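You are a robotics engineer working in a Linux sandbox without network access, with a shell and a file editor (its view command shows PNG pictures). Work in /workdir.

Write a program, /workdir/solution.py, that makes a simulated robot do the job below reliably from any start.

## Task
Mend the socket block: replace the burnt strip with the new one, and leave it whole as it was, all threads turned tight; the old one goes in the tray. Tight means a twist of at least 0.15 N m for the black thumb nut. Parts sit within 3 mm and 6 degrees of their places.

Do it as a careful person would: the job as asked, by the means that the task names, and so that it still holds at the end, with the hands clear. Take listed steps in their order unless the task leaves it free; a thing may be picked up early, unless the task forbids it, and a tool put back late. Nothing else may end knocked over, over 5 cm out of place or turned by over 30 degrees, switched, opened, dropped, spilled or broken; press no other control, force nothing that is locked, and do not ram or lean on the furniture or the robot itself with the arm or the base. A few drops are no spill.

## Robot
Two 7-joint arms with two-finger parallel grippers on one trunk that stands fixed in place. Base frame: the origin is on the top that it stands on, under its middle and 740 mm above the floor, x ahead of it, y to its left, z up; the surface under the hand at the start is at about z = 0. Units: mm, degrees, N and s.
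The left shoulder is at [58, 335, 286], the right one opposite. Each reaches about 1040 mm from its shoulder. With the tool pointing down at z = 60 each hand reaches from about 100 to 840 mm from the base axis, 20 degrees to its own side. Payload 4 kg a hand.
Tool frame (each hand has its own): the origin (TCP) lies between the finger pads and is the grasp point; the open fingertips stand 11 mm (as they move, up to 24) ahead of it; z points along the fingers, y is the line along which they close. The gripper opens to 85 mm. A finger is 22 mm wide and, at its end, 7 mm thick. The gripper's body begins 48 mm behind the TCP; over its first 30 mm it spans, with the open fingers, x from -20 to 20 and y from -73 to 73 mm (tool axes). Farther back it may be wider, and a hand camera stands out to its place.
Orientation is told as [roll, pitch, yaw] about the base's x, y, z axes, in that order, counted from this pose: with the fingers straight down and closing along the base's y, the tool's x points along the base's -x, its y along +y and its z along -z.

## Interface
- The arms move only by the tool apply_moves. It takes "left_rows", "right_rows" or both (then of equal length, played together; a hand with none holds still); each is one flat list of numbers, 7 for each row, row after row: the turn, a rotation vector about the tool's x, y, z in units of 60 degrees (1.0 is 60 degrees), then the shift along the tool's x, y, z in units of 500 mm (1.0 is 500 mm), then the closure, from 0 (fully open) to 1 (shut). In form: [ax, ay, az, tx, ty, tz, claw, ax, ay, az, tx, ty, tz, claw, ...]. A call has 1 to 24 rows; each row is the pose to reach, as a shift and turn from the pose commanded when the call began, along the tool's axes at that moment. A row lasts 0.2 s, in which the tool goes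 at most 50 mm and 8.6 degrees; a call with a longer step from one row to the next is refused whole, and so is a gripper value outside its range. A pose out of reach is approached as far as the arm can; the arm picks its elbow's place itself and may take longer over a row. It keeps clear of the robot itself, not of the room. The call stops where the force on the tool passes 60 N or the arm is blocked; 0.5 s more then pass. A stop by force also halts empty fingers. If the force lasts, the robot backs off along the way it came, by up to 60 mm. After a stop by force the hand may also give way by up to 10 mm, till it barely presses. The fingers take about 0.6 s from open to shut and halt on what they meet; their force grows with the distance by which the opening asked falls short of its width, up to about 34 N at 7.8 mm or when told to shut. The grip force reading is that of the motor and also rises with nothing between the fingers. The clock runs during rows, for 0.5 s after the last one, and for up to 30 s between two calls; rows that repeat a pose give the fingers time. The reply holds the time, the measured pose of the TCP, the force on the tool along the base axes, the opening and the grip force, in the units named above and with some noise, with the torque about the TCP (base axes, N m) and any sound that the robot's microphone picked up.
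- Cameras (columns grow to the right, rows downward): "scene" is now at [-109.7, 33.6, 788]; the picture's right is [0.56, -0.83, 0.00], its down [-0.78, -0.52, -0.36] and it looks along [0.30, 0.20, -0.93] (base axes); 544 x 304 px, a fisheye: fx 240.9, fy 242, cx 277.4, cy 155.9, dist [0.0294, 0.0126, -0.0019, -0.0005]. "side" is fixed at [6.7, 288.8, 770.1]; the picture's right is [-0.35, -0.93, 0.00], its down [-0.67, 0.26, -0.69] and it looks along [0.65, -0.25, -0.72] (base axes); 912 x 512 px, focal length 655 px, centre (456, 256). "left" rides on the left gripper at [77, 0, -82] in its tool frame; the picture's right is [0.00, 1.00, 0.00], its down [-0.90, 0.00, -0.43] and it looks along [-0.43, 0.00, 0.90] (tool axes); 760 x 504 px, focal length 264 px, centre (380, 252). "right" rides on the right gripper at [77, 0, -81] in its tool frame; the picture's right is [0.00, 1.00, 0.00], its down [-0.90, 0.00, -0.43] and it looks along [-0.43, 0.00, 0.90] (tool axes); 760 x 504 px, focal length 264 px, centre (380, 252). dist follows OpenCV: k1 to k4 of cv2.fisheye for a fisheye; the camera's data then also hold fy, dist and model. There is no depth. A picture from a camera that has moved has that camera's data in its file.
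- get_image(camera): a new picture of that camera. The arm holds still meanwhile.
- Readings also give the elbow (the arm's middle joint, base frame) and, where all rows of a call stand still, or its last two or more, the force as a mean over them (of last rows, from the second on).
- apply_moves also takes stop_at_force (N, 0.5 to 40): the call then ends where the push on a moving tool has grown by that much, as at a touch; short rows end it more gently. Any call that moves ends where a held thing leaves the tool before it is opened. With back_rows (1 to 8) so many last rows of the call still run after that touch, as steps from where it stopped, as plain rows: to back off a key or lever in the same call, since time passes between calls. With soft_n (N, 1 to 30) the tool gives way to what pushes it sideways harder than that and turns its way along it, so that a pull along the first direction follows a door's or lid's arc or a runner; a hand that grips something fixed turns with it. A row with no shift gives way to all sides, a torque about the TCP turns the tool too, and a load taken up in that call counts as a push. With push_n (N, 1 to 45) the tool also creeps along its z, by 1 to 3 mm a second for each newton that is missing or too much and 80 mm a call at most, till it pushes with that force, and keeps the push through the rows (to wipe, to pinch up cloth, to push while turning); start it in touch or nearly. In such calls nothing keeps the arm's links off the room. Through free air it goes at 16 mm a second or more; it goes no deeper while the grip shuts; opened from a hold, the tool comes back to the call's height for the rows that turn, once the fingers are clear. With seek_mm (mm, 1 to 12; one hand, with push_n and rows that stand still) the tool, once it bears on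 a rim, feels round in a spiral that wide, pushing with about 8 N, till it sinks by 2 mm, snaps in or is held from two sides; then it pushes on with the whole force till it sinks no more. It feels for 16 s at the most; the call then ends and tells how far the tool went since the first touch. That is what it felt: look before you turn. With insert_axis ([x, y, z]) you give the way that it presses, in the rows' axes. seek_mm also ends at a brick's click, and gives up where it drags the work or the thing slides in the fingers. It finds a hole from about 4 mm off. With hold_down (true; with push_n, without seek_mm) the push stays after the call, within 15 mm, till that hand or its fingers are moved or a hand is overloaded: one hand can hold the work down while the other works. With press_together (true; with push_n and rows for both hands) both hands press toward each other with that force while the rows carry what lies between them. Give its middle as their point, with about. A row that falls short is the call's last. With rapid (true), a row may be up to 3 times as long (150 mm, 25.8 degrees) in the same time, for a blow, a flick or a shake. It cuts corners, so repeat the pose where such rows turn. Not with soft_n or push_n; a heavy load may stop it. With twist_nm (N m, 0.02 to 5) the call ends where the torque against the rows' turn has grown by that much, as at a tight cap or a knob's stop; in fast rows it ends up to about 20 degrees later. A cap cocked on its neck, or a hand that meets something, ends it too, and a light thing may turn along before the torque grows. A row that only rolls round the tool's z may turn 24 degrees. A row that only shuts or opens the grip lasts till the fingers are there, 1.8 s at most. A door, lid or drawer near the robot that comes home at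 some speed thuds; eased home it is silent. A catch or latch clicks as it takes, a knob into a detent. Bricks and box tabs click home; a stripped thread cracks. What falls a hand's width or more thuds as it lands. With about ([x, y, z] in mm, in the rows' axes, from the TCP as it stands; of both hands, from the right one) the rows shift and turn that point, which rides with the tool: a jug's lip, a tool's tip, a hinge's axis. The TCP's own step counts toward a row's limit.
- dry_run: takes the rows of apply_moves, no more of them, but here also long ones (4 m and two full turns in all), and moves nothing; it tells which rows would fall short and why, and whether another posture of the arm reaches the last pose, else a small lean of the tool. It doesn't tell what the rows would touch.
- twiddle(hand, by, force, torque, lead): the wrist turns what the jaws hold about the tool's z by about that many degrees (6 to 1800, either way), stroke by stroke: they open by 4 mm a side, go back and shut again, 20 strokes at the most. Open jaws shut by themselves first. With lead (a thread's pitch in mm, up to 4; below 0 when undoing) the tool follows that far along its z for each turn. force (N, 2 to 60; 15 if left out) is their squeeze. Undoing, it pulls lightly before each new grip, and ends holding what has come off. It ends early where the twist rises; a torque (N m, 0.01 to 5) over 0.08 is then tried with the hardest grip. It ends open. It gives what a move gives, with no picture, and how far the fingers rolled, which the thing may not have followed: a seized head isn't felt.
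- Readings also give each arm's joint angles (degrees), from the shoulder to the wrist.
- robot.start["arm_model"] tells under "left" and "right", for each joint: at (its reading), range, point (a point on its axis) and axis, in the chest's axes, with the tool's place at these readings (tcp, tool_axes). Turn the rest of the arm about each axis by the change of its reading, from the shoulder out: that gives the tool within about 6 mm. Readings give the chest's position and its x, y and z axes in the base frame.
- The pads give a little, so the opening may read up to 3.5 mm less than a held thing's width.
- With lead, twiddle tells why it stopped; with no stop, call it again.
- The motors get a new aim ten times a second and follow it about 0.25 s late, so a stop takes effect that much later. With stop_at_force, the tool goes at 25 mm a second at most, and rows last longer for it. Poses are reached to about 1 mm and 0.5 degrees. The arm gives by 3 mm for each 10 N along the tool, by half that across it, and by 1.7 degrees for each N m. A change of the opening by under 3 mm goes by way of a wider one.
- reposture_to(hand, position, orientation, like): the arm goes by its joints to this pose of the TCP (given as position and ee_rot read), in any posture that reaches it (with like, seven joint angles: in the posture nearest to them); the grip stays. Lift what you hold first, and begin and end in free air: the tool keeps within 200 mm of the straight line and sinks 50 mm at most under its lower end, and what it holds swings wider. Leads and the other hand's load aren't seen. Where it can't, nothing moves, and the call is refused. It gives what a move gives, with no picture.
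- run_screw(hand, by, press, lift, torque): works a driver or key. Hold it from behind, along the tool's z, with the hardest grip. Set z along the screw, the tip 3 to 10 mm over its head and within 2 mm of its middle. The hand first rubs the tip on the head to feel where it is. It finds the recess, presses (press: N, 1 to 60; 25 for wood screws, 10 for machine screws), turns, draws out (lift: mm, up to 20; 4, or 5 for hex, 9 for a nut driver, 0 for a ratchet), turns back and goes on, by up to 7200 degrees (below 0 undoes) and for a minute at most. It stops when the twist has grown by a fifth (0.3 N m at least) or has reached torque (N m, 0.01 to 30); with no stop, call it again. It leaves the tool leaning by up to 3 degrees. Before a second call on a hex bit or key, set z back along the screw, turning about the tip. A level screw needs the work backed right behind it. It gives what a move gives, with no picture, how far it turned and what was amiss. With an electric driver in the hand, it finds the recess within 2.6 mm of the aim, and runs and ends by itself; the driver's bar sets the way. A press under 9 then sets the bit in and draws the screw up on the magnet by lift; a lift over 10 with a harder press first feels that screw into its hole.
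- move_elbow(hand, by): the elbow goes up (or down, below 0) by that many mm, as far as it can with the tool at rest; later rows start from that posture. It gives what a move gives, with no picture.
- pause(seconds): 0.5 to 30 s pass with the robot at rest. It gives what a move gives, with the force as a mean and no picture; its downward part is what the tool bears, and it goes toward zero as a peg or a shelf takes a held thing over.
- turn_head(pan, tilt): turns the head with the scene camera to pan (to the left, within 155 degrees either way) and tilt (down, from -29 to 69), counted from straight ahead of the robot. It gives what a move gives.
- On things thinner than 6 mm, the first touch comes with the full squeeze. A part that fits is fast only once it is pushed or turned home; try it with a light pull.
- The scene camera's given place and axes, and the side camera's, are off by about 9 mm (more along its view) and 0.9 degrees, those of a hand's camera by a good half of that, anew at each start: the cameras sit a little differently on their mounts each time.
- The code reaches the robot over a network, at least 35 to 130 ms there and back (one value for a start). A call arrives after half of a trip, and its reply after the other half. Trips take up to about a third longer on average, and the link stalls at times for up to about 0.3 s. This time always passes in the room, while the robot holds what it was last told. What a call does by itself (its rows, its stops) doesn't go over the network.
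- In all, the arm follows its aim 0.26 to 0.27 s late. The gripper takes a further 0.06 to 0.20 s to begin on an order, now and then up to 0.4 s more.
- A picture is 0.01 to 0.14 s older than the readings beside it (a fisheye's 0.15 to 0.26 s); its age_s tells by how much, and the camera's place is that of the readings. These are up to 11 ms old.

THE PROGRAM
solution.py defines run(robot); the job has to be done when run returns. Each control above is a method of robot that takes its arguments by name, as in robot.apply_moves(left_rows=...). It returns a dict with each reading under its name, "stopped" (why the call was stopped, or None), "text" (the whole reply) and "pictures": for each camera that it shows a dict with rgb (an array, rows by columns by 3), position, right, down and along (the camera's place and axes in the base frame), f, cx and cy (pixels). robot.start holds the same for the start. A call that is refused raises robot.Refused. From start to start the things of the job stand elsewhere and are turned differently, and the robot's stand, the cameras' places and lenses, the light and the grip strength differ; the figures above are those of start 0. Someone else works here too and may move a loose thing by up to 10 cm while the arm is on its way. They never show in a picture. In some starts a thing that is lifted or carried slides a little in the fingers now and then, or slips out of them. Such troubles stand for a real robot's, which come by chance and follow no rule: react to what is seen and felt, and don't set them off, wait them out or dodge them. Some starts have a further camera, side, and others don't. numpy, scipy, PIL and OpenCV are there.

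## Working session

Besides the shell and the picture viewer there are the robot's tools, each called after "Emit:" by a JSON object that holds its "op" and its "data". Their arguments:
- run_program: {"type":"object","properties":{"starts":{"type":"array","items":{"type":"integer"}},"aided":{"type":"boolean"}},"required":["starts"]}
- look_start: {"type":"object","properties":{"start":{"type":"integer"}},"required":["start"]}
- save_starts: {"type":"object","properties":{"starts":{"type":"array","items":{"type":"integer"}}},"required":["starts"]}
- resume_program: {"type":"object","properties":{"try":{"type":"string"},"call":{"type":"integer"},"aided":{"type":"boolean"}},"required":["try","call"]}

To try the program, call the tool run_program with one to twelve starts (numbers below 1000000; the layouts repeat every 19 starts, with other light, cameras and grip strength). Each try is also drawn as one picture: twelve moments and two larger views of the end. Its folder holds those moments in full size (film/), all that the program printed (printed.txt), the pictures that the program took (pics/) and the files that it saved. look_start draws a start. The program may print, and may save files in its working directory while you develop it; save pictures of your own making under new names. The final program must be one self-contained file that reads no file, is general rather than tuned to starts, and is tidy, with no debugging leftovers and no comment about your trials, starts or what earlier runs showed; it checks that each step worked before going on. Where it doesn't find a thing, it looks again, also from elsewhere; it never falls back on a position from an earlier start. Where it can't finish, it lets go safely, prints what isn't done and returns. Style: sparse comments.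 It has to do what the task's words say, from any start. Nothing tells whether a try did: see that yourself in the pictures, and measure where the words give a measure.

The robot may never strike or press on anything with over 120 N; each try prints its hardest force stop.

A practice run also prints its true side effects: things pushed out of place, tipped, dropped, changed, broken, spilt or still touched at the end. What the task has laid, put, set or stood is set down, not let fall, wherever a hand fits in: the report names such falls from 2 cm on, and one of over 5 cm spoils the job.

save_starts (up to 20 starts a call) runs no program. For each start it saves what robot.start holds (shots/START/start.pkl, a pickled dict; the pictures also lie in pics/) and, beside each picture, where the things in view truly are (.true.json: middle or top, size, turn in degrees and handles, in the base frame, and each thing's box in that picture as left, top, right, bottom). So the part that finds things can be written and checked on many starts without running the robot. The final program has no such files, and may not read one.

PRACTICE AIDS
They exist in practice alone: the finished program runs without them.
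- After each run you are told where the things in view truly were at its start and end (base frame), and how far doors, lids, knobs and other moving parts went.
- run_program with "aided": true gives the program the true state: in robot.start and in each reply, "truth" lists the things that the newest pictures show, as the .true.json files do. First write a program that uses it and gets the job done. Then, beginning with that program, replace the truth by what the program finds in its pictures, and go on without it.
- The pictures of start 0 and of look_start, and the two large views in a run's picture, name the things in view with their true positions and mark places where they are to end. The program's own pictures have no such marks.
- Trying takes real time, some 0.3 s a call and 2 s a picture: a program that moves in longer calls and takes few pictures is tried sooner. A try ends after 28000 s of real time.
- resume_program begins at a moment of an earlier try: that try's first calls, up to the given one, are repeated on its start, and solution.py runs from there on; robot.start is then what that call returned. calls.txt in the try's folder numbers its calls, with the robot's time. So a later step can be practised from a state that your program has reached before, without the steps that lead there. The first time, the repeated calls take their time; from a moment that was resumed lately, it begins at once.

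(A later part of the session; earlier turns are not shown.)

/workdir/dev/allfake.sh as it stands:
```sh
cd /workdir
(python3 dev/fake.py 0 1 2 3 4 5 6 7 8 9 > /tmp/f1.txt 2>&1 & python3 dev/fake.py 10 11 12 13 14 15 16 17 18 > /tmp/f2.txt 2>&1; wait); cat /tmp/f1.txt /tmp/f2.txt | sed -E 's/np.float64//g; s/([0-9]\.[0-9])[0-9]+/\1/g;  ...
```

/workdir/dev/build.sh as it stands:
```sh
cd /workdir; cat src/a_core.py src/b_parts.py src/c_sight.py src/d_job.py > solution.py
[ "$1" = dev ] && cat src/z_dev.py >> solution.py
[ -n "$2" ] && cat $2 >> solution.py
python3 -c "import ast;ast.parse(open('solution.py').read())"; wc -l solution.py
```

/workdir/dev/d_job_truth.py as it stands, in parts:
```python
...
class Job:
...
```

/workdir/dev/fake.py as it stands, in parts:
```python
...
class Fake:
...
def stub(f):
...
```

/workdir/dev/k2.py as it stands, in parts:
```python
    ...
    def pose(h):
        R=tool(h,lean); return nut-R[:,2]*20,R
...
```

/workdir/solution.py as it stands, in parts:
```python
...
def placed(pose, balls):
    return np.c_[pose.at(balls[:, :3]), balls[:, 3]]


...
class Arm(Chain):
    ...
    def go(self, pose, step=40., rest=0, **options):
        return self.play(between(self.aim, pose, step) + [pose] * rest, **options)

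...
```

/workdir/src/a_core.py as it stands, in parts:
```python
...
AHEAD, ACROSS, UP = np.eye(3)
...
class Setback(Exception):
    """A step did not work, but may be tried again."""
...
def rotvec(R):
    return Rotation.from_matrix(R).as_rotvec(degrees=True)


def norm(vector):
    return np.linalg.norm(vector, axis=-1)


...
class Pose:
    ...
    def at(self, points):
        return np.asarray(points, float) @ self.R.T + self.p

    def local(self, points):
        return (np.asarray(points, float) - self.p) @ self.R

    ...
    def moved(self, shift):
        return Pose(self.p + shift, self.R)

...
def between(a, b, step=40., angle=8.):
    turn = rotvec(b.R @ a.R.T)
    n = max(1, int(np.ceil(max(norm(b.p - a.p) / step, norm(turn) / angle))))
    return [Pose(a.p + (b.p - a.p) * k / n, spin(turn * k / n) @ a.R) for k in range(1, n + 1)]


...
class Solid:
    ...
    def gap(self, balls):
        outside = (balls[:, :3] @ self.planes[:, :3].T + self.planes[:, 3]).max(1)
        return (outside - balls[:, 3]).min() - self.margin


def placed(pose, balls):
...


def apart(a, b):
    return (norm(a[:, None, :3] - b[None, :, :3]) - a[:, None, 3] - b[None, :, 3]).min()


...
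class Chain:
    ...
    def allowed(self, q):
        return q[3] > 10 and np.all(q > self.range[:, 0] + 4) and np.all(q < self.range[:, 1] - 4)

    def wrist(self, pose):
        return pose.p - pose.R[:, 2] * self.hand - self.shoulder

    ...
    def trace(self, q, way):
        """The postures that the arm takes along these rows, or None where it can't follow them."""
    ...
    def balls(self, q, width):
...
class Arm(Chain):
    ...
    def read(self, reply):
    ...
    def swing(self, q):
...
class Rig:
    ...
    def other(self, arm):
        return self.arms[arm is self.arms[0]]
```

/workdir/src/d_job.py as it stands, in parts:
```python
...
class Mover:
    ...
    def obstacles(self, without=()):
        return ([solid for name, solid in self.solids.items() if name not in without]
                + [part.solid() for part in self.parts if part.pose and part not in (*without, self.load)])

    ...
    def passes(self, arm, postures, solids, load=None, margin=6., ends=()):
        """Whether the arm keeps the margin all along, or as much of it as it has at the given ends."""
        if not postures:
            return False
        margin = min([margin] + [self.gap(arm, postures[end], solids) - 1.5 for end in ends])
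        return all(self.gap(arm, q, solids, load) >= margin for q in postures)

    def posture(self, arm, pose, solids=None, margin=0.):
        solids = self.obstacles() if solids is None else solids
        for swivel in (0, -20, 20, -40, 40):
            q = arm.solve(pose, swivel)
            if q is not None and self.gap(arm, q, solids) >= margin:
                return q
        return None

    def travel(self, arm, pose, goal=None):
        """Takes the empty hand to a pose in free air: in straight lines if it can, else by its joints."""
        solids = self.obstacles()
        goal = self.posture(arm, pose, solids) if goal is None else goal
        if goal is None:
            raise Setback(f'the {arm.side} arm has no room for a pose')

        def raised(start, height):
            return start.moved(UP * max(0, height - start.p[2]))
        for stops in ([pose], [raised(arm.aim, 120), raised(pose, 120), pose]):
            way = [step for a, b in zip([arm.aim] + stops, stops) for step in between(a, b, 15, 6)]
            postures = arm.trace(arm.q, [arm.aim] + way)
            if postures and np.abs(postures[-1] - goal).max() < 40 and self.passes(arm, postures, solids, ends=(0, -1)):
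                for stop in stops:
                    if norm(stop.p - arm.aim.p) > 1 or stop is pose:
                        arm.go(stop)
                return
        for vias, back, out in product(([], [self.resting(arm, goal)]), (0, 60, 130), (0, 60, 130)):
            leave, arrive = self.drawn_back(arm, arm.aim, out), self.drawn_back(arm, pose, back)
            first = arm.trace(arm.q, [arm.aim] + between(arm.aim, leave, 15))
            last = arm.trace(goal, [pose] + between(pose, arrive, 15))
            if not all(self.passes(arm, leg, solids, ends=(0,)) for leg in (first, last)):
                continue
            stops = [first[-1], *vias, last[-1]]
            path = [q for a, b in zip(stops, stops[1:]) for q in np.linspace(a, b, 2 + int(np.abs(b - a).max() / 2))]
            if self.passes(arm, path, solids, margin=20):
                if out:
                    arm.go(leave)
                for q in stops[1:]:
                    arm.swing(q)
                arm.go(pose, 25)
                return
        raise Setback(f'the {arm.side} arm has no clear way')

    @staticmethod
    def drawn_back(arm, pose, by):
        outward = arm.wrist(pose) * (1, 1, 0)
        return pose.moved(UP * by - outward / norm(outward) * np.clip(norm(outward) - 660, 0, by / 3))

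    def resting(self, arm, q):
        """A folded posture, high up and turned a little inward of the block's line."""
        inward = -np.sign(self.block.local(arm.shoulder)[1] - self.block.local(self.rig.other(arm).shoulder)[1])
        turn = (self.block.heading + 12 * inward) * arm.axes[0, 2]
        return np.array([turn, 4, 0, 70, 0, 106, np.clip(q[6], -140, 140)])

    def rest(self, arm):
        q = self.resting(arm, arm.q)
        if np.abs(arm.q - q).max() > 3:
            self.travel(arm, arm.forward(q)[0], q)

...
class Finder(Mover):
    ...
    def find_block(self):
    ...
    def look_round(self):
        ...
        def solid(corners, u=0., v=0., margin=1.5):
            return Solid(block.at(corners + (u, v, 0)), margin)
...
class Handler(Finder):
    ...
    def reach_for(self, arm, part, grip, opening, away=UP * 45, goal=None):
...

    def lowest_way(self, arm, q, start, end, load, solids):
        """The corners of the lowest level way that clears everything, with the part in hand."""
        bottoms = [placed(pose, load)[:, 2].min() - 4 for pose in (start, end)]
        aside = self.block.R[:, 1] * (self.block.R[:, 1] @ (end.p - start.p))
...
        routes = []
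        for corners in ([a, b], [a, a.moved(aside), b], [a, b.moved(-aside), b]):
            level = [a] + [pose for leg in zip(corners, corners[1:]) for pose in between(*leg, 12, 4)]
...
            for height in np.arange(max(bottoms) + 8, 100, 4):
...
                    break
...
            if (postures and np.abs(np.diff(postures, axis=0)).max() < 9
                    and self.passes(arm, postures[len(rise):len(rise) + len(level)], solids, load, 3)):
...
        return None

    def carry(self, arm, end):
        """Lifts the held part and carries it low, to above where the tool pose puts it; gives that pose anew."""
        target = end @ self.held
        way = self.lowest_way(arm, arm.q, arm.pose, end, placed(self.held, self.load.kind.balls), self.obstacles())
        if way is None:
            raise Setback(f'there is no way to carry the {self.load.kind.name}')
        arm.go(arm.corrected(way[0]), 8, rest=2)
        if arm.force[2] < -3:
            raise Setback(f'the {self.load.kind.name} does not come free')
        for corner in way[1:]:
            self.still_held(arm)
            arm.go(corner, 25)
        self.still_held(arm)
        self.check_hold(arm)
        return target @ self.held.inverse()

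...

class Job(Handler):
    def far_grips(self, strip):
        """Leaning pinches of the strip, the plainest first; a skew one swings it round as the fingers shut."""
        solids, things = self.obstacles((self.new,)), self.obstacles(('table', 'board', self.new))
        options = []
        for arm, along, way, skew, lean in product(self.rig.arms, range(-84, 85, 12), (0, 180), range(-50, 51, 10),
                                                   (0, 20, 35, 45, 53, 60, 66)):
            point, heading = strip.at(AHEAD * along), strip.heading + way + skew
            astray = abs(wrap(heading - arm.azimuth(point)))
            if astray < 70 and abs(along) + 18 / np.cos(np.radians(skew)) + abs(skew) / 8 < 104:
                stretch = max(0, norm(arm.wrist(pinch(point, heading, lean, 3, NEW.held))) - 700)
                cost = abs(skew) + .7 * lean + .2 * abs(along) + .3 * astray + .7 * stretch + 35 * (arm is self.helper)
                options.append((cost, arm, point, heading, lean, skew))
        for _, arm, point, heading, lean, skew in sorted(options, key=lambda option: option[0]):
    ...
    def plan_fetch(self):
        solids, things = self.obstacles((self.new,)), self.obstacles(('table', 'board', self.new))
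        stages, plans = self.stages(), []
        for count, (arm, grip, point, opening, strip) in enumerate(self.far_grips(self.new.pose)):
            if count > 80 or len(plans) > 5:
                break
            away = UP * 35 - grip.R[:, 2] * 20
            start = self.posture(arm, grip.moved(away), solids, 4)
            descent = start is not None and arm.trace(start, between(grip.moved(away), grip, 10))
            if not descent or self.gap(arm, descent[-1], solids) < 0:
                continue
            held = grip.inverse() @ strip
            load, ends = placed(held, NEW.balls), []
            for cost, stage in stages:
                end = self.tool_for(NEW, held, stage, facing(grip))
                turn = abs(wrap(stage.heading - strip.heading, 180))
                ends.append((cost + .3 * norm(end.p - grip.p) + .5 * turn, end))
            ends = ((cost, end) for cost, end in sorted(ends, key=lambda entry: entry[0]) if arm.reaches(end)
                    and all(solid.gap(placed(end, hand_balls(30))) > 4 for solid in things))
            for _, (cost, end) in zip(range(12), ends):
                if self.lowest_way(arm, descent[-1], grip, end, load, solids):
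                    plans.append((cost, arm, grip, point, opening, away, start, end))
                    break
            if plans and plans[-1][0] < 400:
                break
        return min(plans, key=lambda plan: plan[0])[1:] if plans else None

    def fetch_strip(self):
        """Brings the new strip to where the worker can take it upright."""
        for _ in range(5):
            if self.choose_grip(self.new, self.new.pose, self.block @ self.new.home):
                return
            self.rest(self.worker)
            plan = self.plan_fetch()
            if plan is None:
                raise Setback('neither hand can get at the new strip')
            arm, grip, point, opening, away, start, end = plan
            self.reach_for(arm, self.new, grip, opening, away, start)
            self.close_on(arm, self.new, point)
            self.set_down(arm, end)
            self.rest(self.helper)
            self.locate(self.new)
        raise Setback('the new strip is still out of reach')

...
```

```bash
cd /workdir && python3 - <<'EOF'
p='/workdir/src/d_job.py'; s=open(p).read()
old=s[s.index('    def lowest_way('):s.index('    def carry(')]
new='''    def lowest_way(self, arm, q, start, end, load, solids):
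        """The corners of the lowest level way that clears everything, with the part in hand."""
        bottoms = [placed(pose, load)[:, 2].min() - 4 for pose in (start, end)]
        aside = self.block.R[:, 1] * (self.block.R[:, 1] @ (end.p - start.p))
        a, b = start.moved(-UP * bottoms[0]), end.moved(-UP * bottoms[1])
        routes = []
        for corners in ([a, b], [a, a.moved(aside), b], [a, b.moved(-aside), b]):
            level = [a] + [pose for leg in zip(corners, corners[1:]) for pose in between(*leg, 12, 4)]
            swept = np.vstack([placed(pose, load) for pose in level])
            for height in np.arange(max(bottoms) + 8, 100, 4):
                if all(solid.gap(swept + (0, 0, height, 0)) >= 4 for solid in solids):
                    routes += [(height + more, corners, level) for more in (0, 12, 30)]
                    break
        for height, corners, level in sorted(routes, key=lambda route: route[0]):
            level = [pose.moved(UP * height) for pose in level]
            rise = between(start, level[0], 15)
            postures = all(map(arm.reaches, level)) and arm.trace(q, rise + level + between(level[-1], end, 15))
            if (postures and np.abs(np.diff(postures, axis=0)).max() < 9
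                    and self.passes(arm, postures[len(rise):len(rise) + len(level)], solids, load, 3)):
                return [corner.moved(UP * height) for corner in corners]
        return None

'''
s=s.replace(old,new); open(p,'w').write(s)
p='/workdir/src/a_core.py'; s=open(p).read()
s=s.replace("    return np.c_[pose.at(balls[:, :3]), balls[:, 3]]","    return np.hstack([pose.at(balls[:, :3]), balls[:, 3:]])")
open(p,'w').write(s)
EOF
export OPENBLAS_NUM_THREADS=1; timeout 560 bash dev/allfake.sh
```

```text
0 -----
36 fetch left [955.7 35. 36.2] -35.0 lean 53.0 80 to [631. -40. 36.2]
65 spots [130. 120. 0.] [-130. 130. 0.] [ 70. 130. 0.] [ 0. 130. 0.] [-70. 130. 0.] [ -0. 220. 0.]
The socket block is mended and the burnt strip is in the tray.
sim 969 s, swings 2, pics 84, calls 560, cpu 31
1 -----
38 fetch left [863. -61.1 37.7] -39.0 lean 45.0 34.0 to [681.3 -36.3 37.7]
57 spots [130. 120. 0.] [-130. 130. 0.] [ 70. 130. 0.] [ 0. 130. 0.] [-70. 130. 0.] [ -0. 220. 0.]
The socket block is mended and the burnt strip is in the tray.
sim 967 s, swings 2, pics 84, calls 560, cpu 14
2 -----
31 spots [130. 120. 0.] [-90. 200. 0.] [ 70. 130. 0.] [ -0. 130. 0.] [-70. 130. 0.] [100. 220. 0.]
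The socket block is mended and the burnt strip is in the tray.
sim 779 s, swings 0, pics 80, calls 442, cpu 10
3 -----
45 fetch left [ 858.8 -142. 30.2] -41.0 lean 53.0 48.5 to [671.6 -58. 40.2]
69 spots [130. 120. 0.] [-130. 130. 0.] [ 70. 130. 0.] [ -0. 130. 0.] [-70. 130. 0.] [ 0. 220. 0.]
The socket block is mended and the burnt strip is in the tray.
sim 840 s, swings 4, pics 84, calls 461, cpu 15
4 -----
38 fetch left [848. 120.5 43. ] -38.0 lean 35.0 67.5 to [614.4 -18.4 43. ]
59 spots [130. 120. 0.] [-130. 130. 0.] [ 70. 130. 0.] [ 0. 130. 0.] [-70. 130. 0.] [ -0. 220. 0.]
The socket block is mended and the burnt strip is in the tray.
sim 965 s, swings 2, pics 84, calls 559, cpu 31
5 -----
35 fetch left [804.5 -73. 39. ] -0.0 lean 35.0 34.0 to [671.5 -40. 39. ]
54 spots [130. 120. 0.] [-130. 130. 0.] [ 70. 130. 0.] [ 0. 130. 0.] [-70. 130. 0.] [ -0. 220. 0.]
The socket block is mended and the burnt strip is in the tray.
sim 961 s, swings 0, pics 84, calls 556, cpu 12
6 -----
34 fetch left [915. 45.9 37.7] -39.0 lean 45.0 48.5 to [801.3 -16.3 37.7]
61 fetch left [785.2 -12. 39.3] -15.0 lean 20.0 34.0 to [745.2 -12. 39.3]
78 spots [130. 120. 0.] [-130. 130. 0.] [ 70. 130. 0.] [ 0. 130. 0.] [-70. 130. 0.] [ -0. 220. 0.]
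The socket block is mended and the burnt strip is in the tray.
sim 983 s, swings 2, pics 88, calls 575, cpu 19
7 -----
43 fetch right [777.1 -22. 39.3] 57.0 lean 20.0 34.0 to [660.2 -0. 39.3]
66 spots [130. 120. 0.] [-130. 130. 0.] [ 70. 130. 0.] [ -0. 130. 0.] [-70. 130. 0.] [ 0. 220. 0.]
The socket block is mended and the burnt strip is in the tray.
sim 848 s, swings 4, pics 84, calls 458, cpu 15
8 -----
48 fetch right [968.8 -72.7 36.2] 17.0 lean 53.0 34.0 to [656.4 -30.3 36.2]
76 spots [130. 120. 0.] [-130. 130. 0.] [ 70. 130. 0.] [ 0. 130. 0.] [-70. 130. 0.] [ -0. 220. 0.]
The socket block is mended and the burnt strip is in the tray.
sim 982 s, swings 5, pics 84, calls 561, cpu 13
9 -----
36 fetch right [910.3 19.1 36.2] 43.0 lean 53.0 48.5 to [679. -40. 36.2]
68 spots [130. 120. 0.] [-130. 130. 0.] [ 70. 130. 0.] [ 0. 130. 0.] [-70. 130. 0.] [ -0. 220. 0.]
The socket block is mended and the burnt strip is in the tray.
sim 980 s, swings 2, pics 84, calls 560, cpu 13
10 -----
37 fetch left [921. 16.2 37.7] -9.0 lean 45.0 34.0 to [680.9 -20. 37.7]
58 spots [130. 120. 0.] [-130. 130. 0.] [ 70. 130. 0.] [ 0. 130. 0.] [-70. 130. 0.] [ -0. 220. 0.]
The socket block is mended and the burnt strip is in the tray.
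sim 962 s, swings 1, pics 84, calls 557, cpu 16
11 -----
42 spots [130. 120. 0.] [-130. -80. 10.] [ 70. 130. 0.] [ -0. 130. 0.] [-40. 210. 0.] [160. 220. 0.]
The socket block is mended and the burnt strip is in the tray.
sim 791 s, swings 6, pics 80, calls 446, cpu 11
12 -----
35 fetch left [882.1 74. 37.7] -51.0 lean 45.0 48.5 to [681.3 -36.3 37.7]
62 spots [130. 120. 0.] [-130. 130. 0.] [ 70. 130. 0.] [ 0. 130. 0.] [-70. 130. 0.] [ -0. 220. 0.]
The socket block is mended and the burnt strip is in the tray.
sim 965 s, swings 2, pics 84, calls 559, cpu 15
13 -----
41 fetch left [948.4 -36.1 34.5] -23.0 lean 60.0 67.5 to [568.7 -56.9 34.5]
63 spots [130. 120. 0.] [-130. 130. 0.] [ 70. 130. 0.] [ 0. 130. 0.] [-70. 130. 0.] [ -0. 220. 0.]
The socket block is mended and the burnt strip is in the tray.
sim 970 s, swings 3, pics 84, calls 558, cpu 17
14 -----
34 spots [130. 120. 0.] [-130. 130. 0.] [ 70. 130. 0.] [ 0. 130. 0.] [-70. 130. 0.] [ -0. 220. 0.]
The socket block is mended and the burnt strip is in the tray.
sim 938 s, swings 1, pics 80, calls 543, cpu 11
15 -----
50 fetch right [ 982.2 -155.8 26.2] -1.0 lean 53.0 80 to [ 627. -100. 36.2]
Setback: the right arm has no clear way.
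60 fetch right [ 982.2 -155.8 26.2] -1.0 lean 53.0 80 to [ 627. -100. 36.2]
Setback: the right arm has no clear way.
70 fetch right [ 982.2 -155.8 26.2] -1.0 lean 53.0 80 to [ 627. -100. 36.2]
Setback: the right arm has no clear way.
80 fetch right [ 982.2 -155.8 26.2] -1.0 lean 53.0 80 to [ 627. -100. 36.2]
Setback: the right arm has no clear way.
89 fetch right [ 982.2 -155.8 26.2] -1.0 lean 53.0 80 to [ 627. -100. 36.2]
Setback: the right arm has no clear way.
99 fetch right [ 982.2 -155.8 26.2] -1.0 lean 53.0 80 to [ 627. -100. 36.2]
Setback: the right arm has no clear way.
109 fetch right [ 982.2 -155.8 26.2] -1.0 lean 53.0 80 to [ 627. -100. 36.2]
Setback: the right arm has no clear way.
Stopped, as a step failed every time. Not done: bring the new strip within reach; take off the far thumb nut; take off the near thumb nut; take off the cover; pull off the far outlet; pull off the mid
sim 111 s, swings 3, pics 18, calls 42, cpu 38
16 -----
36 fetch right [ 956.4 -145.9 31.7] 11.0 lean 45.0 57.0 to [656.9 -40. 41.7]
64 spots [130. 120. 0.] [-130. 130. 0.] [ 70. 130. 0.] [ 0. 130. 0.] [-70. 130. 0.] [ -0. 220. 0.]
The socket block is mended and the burnt strip is in the tray.
sim 977 s, swings 2, pics 84, calls 556, cpu 15
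17 -----
31 spots [130. 120. 0.] [-90. 200. 0.] [ 70. 130. 0.] [ -0. 130. 0.] [-70. 130. 0.] [100. 220. 0.]
The socket block is mended and the burnt strip is in the tray.
sim 780 s, swings 0, pics 80, calls 441, cpu 11
18 -----
32 spots [130. 120. 0.] [-130. -80. 10.] [ 70. 130. 0.] [ -0. 130. 0.] [-40. 210. 0.] [160. 220. 0.]
The socket block is mended and the burnt strip is in the tray.
sim 779 s, swings 2, pics 80, calls 441, cpu 12
```

```bash
cd /workdir && cat > /tmp/dbg.py <<'EOF'
import sys; sys.path.insert(0,'/workdir/dev')
import fake; from fake import *
f=Fake(15); stub(f); job=Job(f); job.find_block(); job.look_round(); job.rest(job.worker)
arm, grip, point, opening, away, start, end = job.plan_fetch()
arm.opening=opening; pose=grip.moved(away); solids=job.obstacles(); names=list(job.solids)+[p.kind.name for p in job.parts]
print(arm.q,start)
def gaps(q):
    b=arm.balls(q,arm.opening); o=job.rig.other(arm)
    g={n:s.gap(b) for n,s in zip(names,solids)}; g['other']=apart(b,o.balls(o.q,o.width))-8; g['wall']=job.wall.gap(b)
    return sorted(((round(float(v)),k) for k,v in g.items()))[:2]
for back in (0,60,130):
    arrive=job.drawn_back(arm,pose,back); last=arm.trace(start,[pose]+between(pose,arrive,15))
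    print(back,last and [gaps(q) for q in last[::3]])
    if last: print('   ',[gaps(q)[0] for q in np.linspace(arm.q,last[-1],12)])
EOF
python3 /tmp/dbg.py 2>&1 | tail -8
```

```text
44   fetch right [ 982.2 -155.8   26.2] -1.00 lean 53.00 80 to [ 627.  -100.    36.2]
[-12.8   5.4 -28.6  69.2   2.7 106.1 137.1] [ 15.1  73.6   0.   43.8  50.8  16.6 -59.5]
0 [[(5, 'leaflet'), (19, 'wall')]]
    [(6, 'wall'), (0, 'wall'), (-2, 'wall'), (-1, 'wall'), (5, 'wall'), (14, 'wall'), (9, 'leaflet'), (-7, 'leaflet'), (-20, 'leaflet'), (-22, 'leaflet'), (-3, 'leaflet'), (5, 'leaflet')]
60 [[(5, 'leaflet'), (19, 'wall')], [(-2, 'leaflet'), (19, 'wall')]]
    [(6, 'wall'), (1, 'wall'), (-1, 'wall'), (0, 'wall'), (5, 'wall'), (14, 'wall'), (12, 'leaflet'), (6, 'leaflet'), (-8, 'leaflet'), (-5, 'leaflet'), (1, 'leaflet'), (8, 'leaflet')]
130 [[(5, 'leaflet'), (19, 'wall')], [(2, 'leaflet'), (19, 'wall')], [(19, 'wall'), (21, 'leaflet')], [(19, 'wall'), (39, 'leaflet')]]
    [(6, 'wall'), (1, 'wall'), (-1, 'wall'), (-1, 'wall'), (3, 'wall'), (9, 'wall'), (18, 'wall'), (19, 'wall'), (15, 'leaflet'), (16, 'leaflet'), (19, 'wall'), (19, 'wall')]
```

```bash
cd /workdir && python3 - <<'EOF'
p='/workdir/src/d_job.py'; s=open(p).read()
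def rep(a,b,n=1):
    global s
    assert s.count(a)==n,(a,s.count(a))
    s=s.replace(a,b)
old=s[s.index('    def travel('):s.index('    def resting(')]
new='''    def travel(self, arm, pose, goal=None):
        """Takes the empty hand to a pose in free air: in straight lines if it can, else by its joints."""
        solids = self.obstacles()
        goal = self.posture(arm, pose, solids) if goal is None else goal
        if goal is None:
            raise Setback(f'the {arm.side} arm has no room for a pose')

        def raised(start):
            return start.moved(UP * max(0, 120 - start.p[2]))
        for stops in ([pose], [raised(arm.aim), raised(pose), pose]):
            way = [step for a, b in zip([arm.aim] + stops, stops) for step in between(a, b, 15, 6)]
            postures = arm.trace(arm.q, [arm.aim] + way)
            if postures and np.abs(postures[-1] - goal).max() < 40 and self.passes(arm, postures, solids, ends=(0, -1)):
                for stop in stops:
                    if norm(stop.p - arm.aim.p) > 1 or stop is pose:
                        arm.go(stop)
                return
        leave, swings = self.detour(arm, pose, goal, solids)
        arm.go(leave)
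        for q in swings:
            arm.swing(q)
        arm.go(pose, 25)

    def detour(self, arm, pose, goal, solids):
        """A pose to draw back to, and postures to swing through from there to a clear approach of the goal."""
        def clear(a, b):
            return self.passes(arm, list(np.linspace(a, b, 2 + int(np.abs(b - a).max() / 2))), solids, margin=20)
        firsts, lasts = (list(self.exits(arm, *end, solids)) for end in ((arm.aim, arm.q), (pose, goal)))
        for (_, last), (leave, first) in product(lasts, firsts):
            if clear(first, last):
                return leave, [last]
        folded = self.resting(arm, goal)
        for via in (folded, *np.random.default_rng(0).normal((2 * folded + arm.q + goal) / 4, 18, (60, 7))):
            if arm.allowed(via):
                leave = next((leave for leave, first in firsts if clear(via, first)), None)
                last = leave and next((last for _, last in lasts if clear(via, last)), None)
                if last is not None:
                    return leave, [via, last]
        raise Setback(f'the {arm.side} arm has no clear way')

    def exits(self, arm, pose, q, solids):
        """Poses that a clear, straight move up and inward leads to, with their postures."""
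        outward, sideways = arm.wrist(pose) * (1, 1, 0), self.block.R[:, 1] * np.sign(self.block.local(pose.p)[1])
        for up, aside in ((0, 0), (60, 0), (130, 0), (60, 40), (130, 70)):
            back = outward / norm(outward) * np.clip(norm(outward) - 660, 0, up / 3)
            away = pose.moved(UP * up - back - sideways * aside)
            postures = arm.trace(q, [pose] + between(pose, away, 15))
            if self.passes(arm, postures, solids, ends=(0,)):
                yield away, postures[-1]

'''
rep(old,new)
rep('''class Job(Handler):
''','''class Job(Handler):
    def __init__(self, robot):
        super().__init__(robot)
        self.tried = []

''')
rep('''            if not descent or self.gap(arm, descent[-1], solids) < 0:
                continue
''','''            tried = any(norm(grip.p - old.p) < 15 and norm(rotvec(grip.R.T @ old.R)) < 12 for old in self.tried)
            if tried or not descent or self.gap(arm, descent[-1], solids) < 0:
                continue
''')
rep('''            if plan is None:
                raise Setback('neither''','''            if plan is None:
                self.tried.clear()
                raise Setback('neither''')
rep('''            self.reach_for(arm, self.new, grip, opening, away, start)
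''','''            self.tried.append(grip)
            self.reach_for(arm, self.new, grip, opening, away, start)
''')
open(p,'w').write(s)
EOF
export OPENBLAS_NUM_THREADS=1; timeout 560 bash dev/allfake.sh | grep -v -E "spots|mended"
```

```text
0 -----
36 fetch left [955.7 35. 36.2] -35.0 lean 53.0 80 to [631. -40. 36.2]
sim 970 s, swings 2, pics 84, calls 561, cpu 26
1 -----
39 fetch left [863. -61.1 37.7] -39.0 lean 45.0 34.0 to [681.3 -36.3 37.7]
sim 968 s, swings 2, pics 84, calls 561, cpu 13
2 -----
sim 779 s, swings 0, pics 80, calls 442, cpu 9
3 -----
46 fetch left [ 858.8 -142. 30.2] -41.0 lean 53.0 48.5 to [671.6 -58. 40.2]
sim 841 s, swings 4, pics 84, calls 463, cpu 13
4 -----
39 fetch left [848. 120.5 43. ] -38.0 lean 35.0 67.5 to [614.4 -18.4 43. ]
sim 967 s, swings 2, pics 84, calls 561, cpu 29
5 -----
35 fetch left [804.5 -73. 39. ] -0.0 lean 35.0 34.0 to [671.5 -40. 39. ]
sim 961 s, swings 0, pics 84, calls 556, cpu 13
6 -----
34 fetch left [915. 45.9 37.7] -39.0 lean 45.0 48.5 to [801.3 -16.3 37.7]
63 fetch left [785.2 -12. 39.3] -15.0 lean 20.0 34.0 to [745.2 -12. 39.3]
sim 985 s, swings 2, pics 88, calls 577, cpu 16
7 -----
44 fetch right [777.1 -22. 39.3] 57.0 lean 20.0 34.0 to [660.2 -0. 39.3]
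sim 851 s, swings 4, pics 84, calls 461, cpu 13
8 -----
50 fetch right [968.8 -72.7 36.2] 17.0 lean 53.0 34.0 to [656.4 -30.3 36.2]
sim 985 s, swings 5, pics 84, calls 565, cpu 13
9 -----
36 fetch right [910.3 19.1 36.2] 43.0 lean 53.0 48.5 to [679. -40. 36.2]
sim 982 s, swings 2, pics 84, calls 562, cpu 13
10 -----
38 fetch left [921. 16.2 37.7] -9.0 lean 45.0 34.0 to [680.9 -20. 37.7]
sim 963 s, swings 1, pics 84, calls 558, cpu 14
11 -----
sim 794 s, swings 6, pics 80, calls 450, cpu 11
12 -----
35 fetch left [882.1 74. 37.7] -51.0 lean 45.0 48.5 to [681.3 -36.3 37.7]
sim 966 s, swings 2, pics 84, calls 560, cpu 12
13 -----
43 fetch left [948.4 -36.1 34.5] -23.0 lean 60.0 67.5 to [568.7 -56.9 34.5]
sim 973 s, swings 3, pics 84, calls 561, cpu 15
14 -----
sim 938 s, swings 1, pics 80, calls 544, cpu 9
15 -----
50 fetch right [ 982.2 -155.8 26.2] -1.0 lean 53.0 80 to [ 627. -100. 36.2]
sim 992 s, swings 5, pics 84, calls 567, cpu 15
16 -----
36 fetch right [ 956.4 -145.9 31.7] 11.0 lean 45.0 57.0 to [656.9 -40. 41.7]
sim 978 s, swings 2, pics 84, calls 558, cpu 13
17 -----
sim 780 s, swings 0, pics 80, calls 441, cpu 11
18 -----
sim 781 s, swings 2, pics 80, calls 443, cpu 9
```

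```bash
cd /workdir && bash dev/build.sh dev
```

```text
1658 solution.py
```

Emit:
{"op": "run_program", "data": {"starts": [40,41,53,56], "aided": true}}

```text
start 40: the program ran to its end; ended at 1466 s after 1081 calls; force stops 0; side effects: none; picture: runs/014_start40/film.png
truly, at the start (base frame, mm): new strip middle [663.0, 572.0, 18.0], turned 67.0 degrees; orange block cover middle [449.0, 477.0, 30.0], turned -135.0 degrees; white outlet middle [499.0, 527.0, 43.0], turned -135.0 degrees; white outlet middle [449.0, 477.0, 43.0], turned -135.0 degrees; white outlet middle [400.0, 428.0, 43.0], turned -135.0 degrees; black thumb nut middle [542.0, 570.0, 49.0], turned -135.0 degrees; black thumb nut middle [356.0, 385.0, 49.0], turned -135.0 degrees; tray top [347.0, 180.0, 14.0], turned 45.0 degrees; grey socket block base middle [416.0, 475.0, 32.0], turned -135.0 degrees; plywood repair board middle [492.0, 435.0, 8.0], turned -135.0 degrees; tray middle [347.0, 180.0, 21.0], turned -135.0 degrees; socket block leaflet middle [720.0, 252.0, 133.0], turned -140.0 degrees
truly, at the end (base frame, mm): new strip middle [441.0, 488.0, 26.0], turned 44.0 degrees; orange block cover middle [451.0, 479.0, 30.0], turned -136.0 degrees; white outlet middle [501.0, 527.0, 43.0], turned -136.0 degrees; white outlet middle [451.0, 478.0, 43.0], turned -136.0 degrees; white outlet middle [401.0, 429.0, 43.0], turned -135.0 degrees; black thumb nut middle [545.0, 570.0, 49.0], turned 147.0 degrees; black thumb nut middle [358.0, 386.0, 49.0], turned -95.0 degrees; burnt strip middle [346.0, 179.0, 22.0], turned -136.0 degrees; tray top [347.0, 180.0, 14.0], turned 45.0 degrees
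ek None [541.9, 571.4, 74.0] ['the left tool went since the first touch: [-1.0, 1.0, -0.4]']
984   seat [-0.7  2.7 -0.5]
Setback: apply_moves was refused: row 1 steps farther than a row can; nothing moved.
990   block [449.6 478.4   0.5] 44.68
993   study thumb nut True [131.    1.   46.6] -49.40 tilt 0.0 err [ 0.2  0.1 -0.4] yaw 3.3 truetilt 0
993   located thumb nut [131.    1.   46.6] -49.40 tilt 0.0 err [ 0.2  0.1 -0.4] yaw 3.3 truetilt 0
Setback: apply_moves was refused: row 1 steps farther than a row can; nothing moved.
1011   block [450.  478.5   0.5] 44.47
1014   study thumb nut True [130.6   0.8  46.2] -171.80 tilt 0.0 err [ 0.1 -0.7 -0.8] yaw 0.6 truetilt 0
1014   located thumb nut [130.6   0.8  46.2] -171.80 tilt 0.0 err [ 0.1 -0.7 -0.8] yaw 0.6 truetilt 0
Setback: apply_moves was refused: row 1 steps farther than a row can; nothing moved.
1035   block [450.6 478.1   0.5] 44.36
1042   study thumb nut True [130.7   0.9  46.3] -167.50 tilt 0.0 err [ 0.4 -0.2 -0.7] yaw 4.9 truetilt 0
1042   located thumb nut [130.7   0.9  46.3] -167.50 tilt 0.0 err [ 0.4 -0.2 -0.7] yaw 4.9 truetilt 0
1103   hold thumb nut err [2.3 0.4 1.1] yaw 6.5 truetilt 0 changed [0. 0. 0.] [0. 0. 0.]
1111   seat [ 0.7  0.8 -0.4]
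1230   twist 0.01 heading 58 40.30
1239   twist 0.06 heading 54 26.10
1246   twist 0.07 heading 50 26.10
1253   twist 0.07 heading 46 26.10
1260   twist 0.08 heading 42 26.10
1267   twist 0.06 heading 38 26.10
1278   twist 0.08 heading 14 24.10
1285   twist 0.11 heading 10 24.10
1292   twist 0.11 heading 6 24.10
1299   twist 0.17 heading 2 24.10
1306   twist 0.18 heading -2 24.40
1313   twist 0.22 heading -6 24.40
1332   twist -0.00 heading 58 40.50
1340   twist -0.05 heading 54 25.40
1348   twist 0.04 heading 43 24.00
1355   twist 0.19 heading 39 24.50
1362   twist 0.22 heading 35 24.50
1369   twist 0.20 heading 31 24.70
1376   twist 0.20 heading 27 25.50
1383   twist 0.15 heading 23 25.70
1391   twist 0.11 heading 19 25.90
1398   twist 0.09 heading 14 25.90
1405   twist 0.05 heading 11 25.90
1426   twist -0.00 heading 58 40.10
1434   twist 0.01 heading 54 26.10
1444   twist -0.02 heading 38 24.60
1451   twist 0.16 heading 35 23.90
1458   twist 0.26 heading 31 24.80
1463   study thumb nut True [131.5  -0.4  40.3] 0.50 tilt 0.0 err [-0.2 -0.1 -0.6] yaw 2.8 truetilt 0
1463   located thumb nut [131.5  -0.4  40.3] 0.50 tilt 0.0 err [-0.2 -0.1 -0.6] yaw 2.8 truetilt 0
1463 ==== <lambda>  cpu 37
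The socket block is mended and the burnt strip is in the tray.

start 41: the program ran to its end; ended at 1332 s after 855 calls; force stops 0; side effects: none; picture: runs/014_start41/film.png
truly, at the start (base frame, mm): new strip middle [865.0, -142.0, 16.0], turned 119.0 degrees; orange block cover middle [555.0, 70.0, 30.0], turned 180.0 degrees; white outlet middle [625.0, 70.0, 43.0], turned 180.0 degrees; white outlet middle [555.0, 70.0, 43.0], turned 180.0 degrees; white outlet middle [485.0, 70.0, 43.0], turned 180.0 degrees; black thumb nut middle [686.0, 70.0, 49.0], turned -180.0 degrees; black thumb nut middle [424.0, 70.0, 49.0], turned -180.0 degrees; tray top [272.0, -68.0, 14.0], turned 0.0 degrees; socket block leaflet middle [541.0, -270.0, 133.0], turned -173.0 degrees; tray middle [272.0, -68.0, 21.0], turned -180.0 degrees; plywood repair board middle [555.0, 10.0, 8.0], turned -180.0 degrees; grey socket block base middle [530.0, 92.0, 32.0], turned 180.0 degrees
truly, at the end (base frame, mm): new strip middle [554.0, 86.0, 26.0], turned 180.0 degrees; orange block cover middle [555.0, 72.0, 30.0], turned 179.0 degrees; white outlet middle [624.0, 71.0, 43.0], turned 179.0 degrees; white outlet middle [554.0, 72.0, 43.0], turned 179.0 degrees; white outlet middle [484.0, 72.0, 43.0], turned 179.0 degrees; black thumb nut middle [685.0, 71.0, 49.0], turned 69.0 degrees; black thumb nut middle [423.0, 73.0, 49.0], turned -133.0 degrees; burnt strip middle [272.0, -67.0, 22.0], turned 180.0 degrees; tray top [271.0, -66.0, 14.0], turned 0.0 degrees; socket block leaflet middle [541.0, -270.0, 133.0], turned -173.0 degrees
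t [-0.1 -0.6 -0.1]
834   twist 0.00 heading -4 39.90
843   twist 0.05 heading -12 25.80
853   twist 0.04 heading -27 24.10
860   twist 0.06 heading -32 24.10
867   twist 0.08 heading -35 24.10
875   twist 0.07 heading -40 24.10
882   twist 0.08 heading -44 24.10
889   twist 0.11 heading -47 24.10
897   twist 0.14 heading -51 24.10
904   twist 0.20 heading -55 24.00
912   twist 0.19 heading -59 24.50
920   twist 0.22 heading -63 24.50
927   twist 0.23 heading -67 24.50
946   twist 0.00 heading -3 40.20
954   twist 0.00 heading -7 25.50
964   twist 0.05 heading -19 24.00
971   twist 0.26 heading -23 24.20
977   study thumb nut True [-131.9    0.4   40.5] 2.30 tilt 0.0 err [-1.2  1.  -1.6] yaw 1.2 truetilt 0
977   located thumb nut [-131.9    0.4   40.5] 2.30 tilt 0.0 err [-1.2  1.  -1.6] yaw 1.2 truetilt 0
977 ==== fit_nut thumb nut cpu 52
979   block [555.2  72.   -0.6] -0.51
982   located thumb nut [128.8 119.8   0. ] -13.70 tilt 0.0 err [ 0.1  0.6 -1.1] yaw -7.2 truetilt 0
994   hold thumb nut err [-0.9  2.2 -1.1] yaw 5.9 truetilt 1 changed [0. 0. 0.] [0. 0. 0.]
1007   seek stopped in row 3 (left hand): it sank and bears again, or is held from two sides; the commanded pose is now the measured one [685.2, 72.6, 73.0] ['the left tool went since the first touch: [-1.7, 1.6, -0.1]']
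1007   seat [-0.8  1.9 -0.9]
Setback: apply_moves was refused: row 1 steps farther than a row can; nothing moved.
1013   block [554.3  72.9  -0.6] -0.17
1016   study thumb nut True [130.4   0.3  45.5] 2.00 tilt 0.0 err [-1.3  0.8 -2.6] yaw -6.2 truetilt 0
1016   located thumb nut [130.4   0.3  45.5] 2.00 tilt 0.0 err [-1.3  0.8 -2.6] yaw -6.2 truetilt 0
1093   hold thumb nut err [-1.4  1.6 -1.5] yaw -5.0 truetilt 0 changed [0. 0. 0.] [0. 0. 0.]
1101   seat [-1.   0.  -0.6]
1233   twist -0.01 heading 9 40.30
1244   twist 0.02 heading -7 24.00
1252   twist 0.02 heading -11 24.00
1259   twist 0.05 heading -15 24.00
1266   twist 0.07 heading -18 24.00
1274   twist 0.08 heading -22 24.00
1281   twist 0.10 heading -27 24.00
1288   twist 0.12 heading -30 24.00
1296   twist 0.17 heading -34 24.00
1303   twist 0.22 heading -38 24.20
1310   twist 0.18 heading -42 24.30
1318   twist 0.25 heading -46 24.30
1328   study thumb nut True [130.3  -0.8  40. ] 0.50 tilt 0.0 err [-0.5  0.8 -2.1] yaw 6.3 truetilt 0
1328   located thumb nut [130.3  -0.8  40. ] 0.50 tilt 0.0 err [-0.5  0.8 -2.1] yaw 6.3 truetilt 0
1328 ==== <lambda>  cpu 55
The socket block is mended and the burnt strip is in the tray.

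start 53: the program ran to its end; ended at 1496 s after 973 calls; force stops 0; side effects: none; picture: runs/014_start53/film.png
truly, at the start (base frame, mm): new strip middle [1006.0, -147.0, 16.0], turned -131.0 degrees; orange block cover middle [655.0, 70.0, 30.0], turned 180.0 degrees; white outlet middle [725.0, 70.0, 43.0], turned 180.0 degrees; white outlet middle [655.0, 70.0, 43.0], turned 180.0 degrees; white outlet middle [585.0, 70.0, 43.0], turned 180.0 degrees; black thumb nut middle [786.0, 70.0, 49.0], turned -180.0 degrees; black thumb nut middle [524.0, 70.0, 49.0], turned -180.0 degrees; tray top [372.0, -68.0, 14.0], turned 0.0 degrees; grey socket block base middle [630.0, 92.0, 32.0], turned 180.0 degrees; tray middle [372.0, -68.0, 21.0], turned -180.0 degrees; socket block leaflet middle [673.0, -288.0, 133.0], turned -174.0 degrees; plywood repair board middle [655.0, 10.0, 8.0], turned -180.0 degrees
truly, at the end (base frame, mm): new strip middle [655.0, 83.0, 26.0], turned 179.0 degrees; orange block cover middle [655.0, 69.0, 30.0], turned 180.0 degrees; white outlet middle [725.0, 69.0, 43.0], turned 179.0 degrees; white outlet middle [655.0, 69.0, 43.0], turned 179.0 degrees; white outlet middle [585.0, 70.0, 43.0], turned 180.0 degrees; black thumb nut middle [786.0, 69.0, 49.0], turned -29.0 degrees; black thumb nut middle [524.0, 70.0, 49.0], turned -155.0 degrees; burnt strip middle [373.0, -68.0, 22.0], turned 180.0 degrees; tray top [372.0, -68.0, 14.0], turned 0.0 degrees
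.0 err [ 0.3  0.  -0.1] yaw 0.0 truetilt 0
865   hold cover err [ 1.1 -0.5 -0.4] yaw -0.4 truetilt 0 changed [0. 0. 0.] [0. 0. 0.]
879   seat [ 0.5 -1.1 -0. ]
885   study cover True [ 0.5 -0.9 19.6] 0.20 tilt 0.1 err [0.8 0.3 1.5] yaw -0.1 truetilt 0
885   located cover [ 0.5 -0.9 19.6] 0.20 tilt 0.1 err [0.8 0.3 1.5] yaw -0.1 truetilt 0
885 ==== fit_nut thumb nut cpu 37
886   block [656.6  70.1  -0.1] -0.07
888   located thumb nut [-131.4  129.9    0. ] -12.30 tilt 0.0 err [ 0.3  0.1 -0.6] yaw -6.4 truetilt 0
899   hold thumb nut err [ 1.2 -0.6 -0.3] yaw 5.9 truetilt 1 changed [0. 0. 0.] [0. 0. 0.]
905   seat [-0.7  0.2  0. ]
1023   twist -0.01 heading 2 40.50
1031   twist 0.05 heading -1 24.40
1038   twist 0.06 heading -5 23.90
1045   twist 0.08 heading -9 23.90
1053   twist 0.11 heading -13 23.90
1060   twist 0.11 heading -17 23.90
1067   twist 0.13 heading -21 23.90
1074   twist 0.18 heading -25 23.90
1081   twist 0.20 heading -29 23.90
1089   twist 0.17 heading -33 24.30
1096   twist 0.23 heading -37 24.30
1103   twist 0.24 heading -41 24.30
1110   twist 0.28 heading -45 24.30
1121   study thumb nut True [-132.2    0.2   41.6] -0.50 tilt 0.0 err [ 0.4 -0.5  0.1] yaw 4.4 truetilt 0
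1121   located thumb nut [-132.2    0.2   41.6] -0.50 tilt 0.0 err [ 0.4 -0.5  0.1] yaw 4.4 truetilt 0
1121 ==== fit_nut thumb nut cpu 39
1123   block [655.3  69.7  -0.1] -0.48
1125   located thumb nut [129.1 120.4   0. ] -13.30 tilt 0.0 err [ 0.3  0.  -0.6] yaw 1.2 truetilt 0
1136   hold thumb nut err [ 1.4 -0.6 -0.2] yaw 3.6 truetilt 1 changed [0. 0. 0.] [0. 0. 0.]
1141   seat [ 0.3  0.7 -0.4]
1352   twist -0.01 heading 12 40.40
1361   twist 0.06 heading 8 26.00
1368   twist 0.07 heading 4 26.00
1375   twist 0.08 heading 0 26.00
1383   twist 0.10 heading -4 26.00
1390   twist 0.08 heading -8 26.00
1397   twist 0.03 heading -12 25.60
1407   twist 0.04 heading -28 24.30
1414   twist 0.08 heading -32 24.30
1421   twist 0.14 heading -36 24.30
1428   twist 0.13 heading -40 24.30
1436   twist 0.15 heading -44 24.30
1443   twist 0.23 heading -48 24.30
1450   twist 0.21 heading -51 24.30
1466   twist -0.00 heading 12 39.80
1475   twist 0.01 heading 8 25.50
1485   twist 0.28 heading -7 24.10
1492   study thumb nut True [131.1  -0.2  40.8] -4.60 tilt 0.0 err [ 0.4 -0.5 -0.8] yaw -6.0 truetilt 0
1492   located thumb nut [131.1  -0.2  40.8] -4.60 tilt 0.0 err [ 0.4 -0.5 -0.8] yaw -6.0 truetilt 0
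1492 ==== <lambda>  cpu 41
The socket block is mended and the burnt strip is in the tray.

start 56: the program ran to its end; ended at 1250 s after 921 calls; force stops 0; side effects: none; picture: runs/014_start56/film.png
truly, at the start (base frame, mm): new strip middle [526.0, 410.0, 18.0], turned 78.0 degrees; orange block cover middle [414.0, 442.0, 30.0], turned -135.0 degrees; white outlet middle [463.0, 491.0, 43.0], turned -135.0 degrees; white outlet middle [414.0, 442.0, 43.0], turned -135.0 degrees; white outlet middle [364.0, 392.0, 43.0], turned -135.0 degrees; black thumb nut middle [506.0, 534.0, 49.0], turned -135.0 degrees; black thumb nut middle [321.0, 349.0, 49.0], turned -135.0 degrees; tray top [311.0, 144.0, 14.0], turned 45.0 degrees; tray middle [311.0, 144.0, 21.0], turned -135.0 degrees; socket block leaflet middle [614.0, 140.0, 133.0], turned -132.0 degrees; grey socket block base middle [381.0, 439.0, 32.0], turned -135.0 degrees; plywood repair board middle [456.0, 399.0, 8.0], turned -135.0 degrees
truly, at the end (base frame, mm): new strip middle [405.0, 451.0, 26.0], turned 45.0 degrees; orange block cover middle [415.0, 441.0, 30.0], turned -135.0 degrees; white outlet middle [464.0, 491.0, 43.0], turned -135.0 degrees; white outlet middle [414.0, 442.0, 43.0], turned -136.0 degrees; white outlet middle [365.0, 392.0, 43.0], turned -135.0 degrees; black thumb nut middle [508.0, 534.0, 49.0], turned -86.0 degrees; black thumb nut middle [321.0, 350.0, 49.0], turned -110.0 degrees; burnt strip middle [312.0, 144.0, 22.0], turned -135.0 degrees; tray top [311.0, 144.0, 14.0], turned 45.0 degrees
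-0.7  0.2 -0.1]
732   twist 0.00 heading 35 40.40
740   twist 0.05 heading 31 25.80
748   twist 0.09 heading 27 25.80
755   twist 0.05 heading 23 25.80
762   twist 0.08 heading 19 25.80
769   twist 0.14 heading 15 25.80
776   twist 0.11 heading 11 25.80
783   twist 0.07 heading 8 25.80
790   twist 0.15 heading 3 25.80
798   twist 0.16 heading -1 25.80
805   twist 0.11 heading -5 25.80
812   twist 0.13 heading -9 26.30
819   twist 0.06 heading -13 26.30
826   twist 0.02 heading -17 26.30
833   twist -0.00 heading -21 25.50
840   twist -0.07 heading -25 25.10
858   twist 0.00 heading 36 39.90
866   twist 0.09 heading 32 25.90
873   twist 0.08 heading 28 25.90
880   twist 0.06 heading 24 25.40
888   twist -0.01 heading 19 25.30
896   twist 0.00 heading 12 24.00
903   twist 0.13 heading 8 24.00
910   twist 0.22 heading 4 24.50
917   twist 0.27 heading 0 24.50
924   study thumb nut True [-132.4    1.3   40.6] -1.50 tilt 0.0 err [-0.7  0.2 -0.9] yaw 3.5 truetilt 0
924   located thumb nut [-132.4    1.3   40.6] -1.50 tilt 0.0 err [-0.7  0.2 -0.9] yaw 3.5 truetilt 0
924 ==== fit_nut thumb nut cpu 30
926   block [414.  440.9  -0. ] 44.74
928   located thumb nut [130.  119.8   0. ] 1.20 tilt 0.0 err [-0.4 -0.4 -0.5] yaw -6.1 truetilt 0
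939   hold thumb nut err [-0.8 -1.1 -0.4] yaw 1.3 truetilt 0 changed [0. 0. 0.] [0. 0. 0.]
945   seat [ 0.6  0.1 -0.3]
1062   twist -0.00 heading 56 40.40
1070   twist 0.06 heading 52 25.30
1077   twist 0.06 heading 48 25.30
1084   twist 0.06 heading 44 25.30
1092   twist 0.08 heading 40 25.30
1099   twist 0.12 heading 36 25.30
1106   twist 0.11 heading 32 25.30
1113   twist 0.13 heading 28 25.30
1120   twist 0.13 heading 24 25.70
1127   twist 0.16 heading 20 25.70
1134   twist 0.13 heading 16 25.70
1141   twist 0.10 heading 12 25.50
1148   twist 0.04 heading 8 25.50
1156   twist -0.01 heading 4 25.50
1164   twist 0.12 heading -4 23.90
1171   twist 0.10 heading -8 23.90
1188   twist -0.00 heading 56 40.00
1196   twist 0.06 heading 52 25.60
1204   twist -0.03 heading 48 25.50
1212   twist 0.04 heading 40 24.60
1219   twist 0.18 heading 36 23.90
1226   twist 0.17 heading 33 23.90
1233   twist 0.25 heading 28 24.50
1240   twist 0.29 heading 24 24.50
1246   study thumb nut True [131.3  -0.2  40.3] -3.50 tilt 0.0 err [-1.  -0.1 -1.2] yaw 7.2 truetilt 0
1246   located thumb nut [131.3  -0.2  40.3] -3.50 tilt 0.0 err [-1.  -0.1 -1.2] yaw 7.2 truetilt 0
1246 ==== <lambda>  cpu 32
The socket block is mended and the burnt strip is in the tray.
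```

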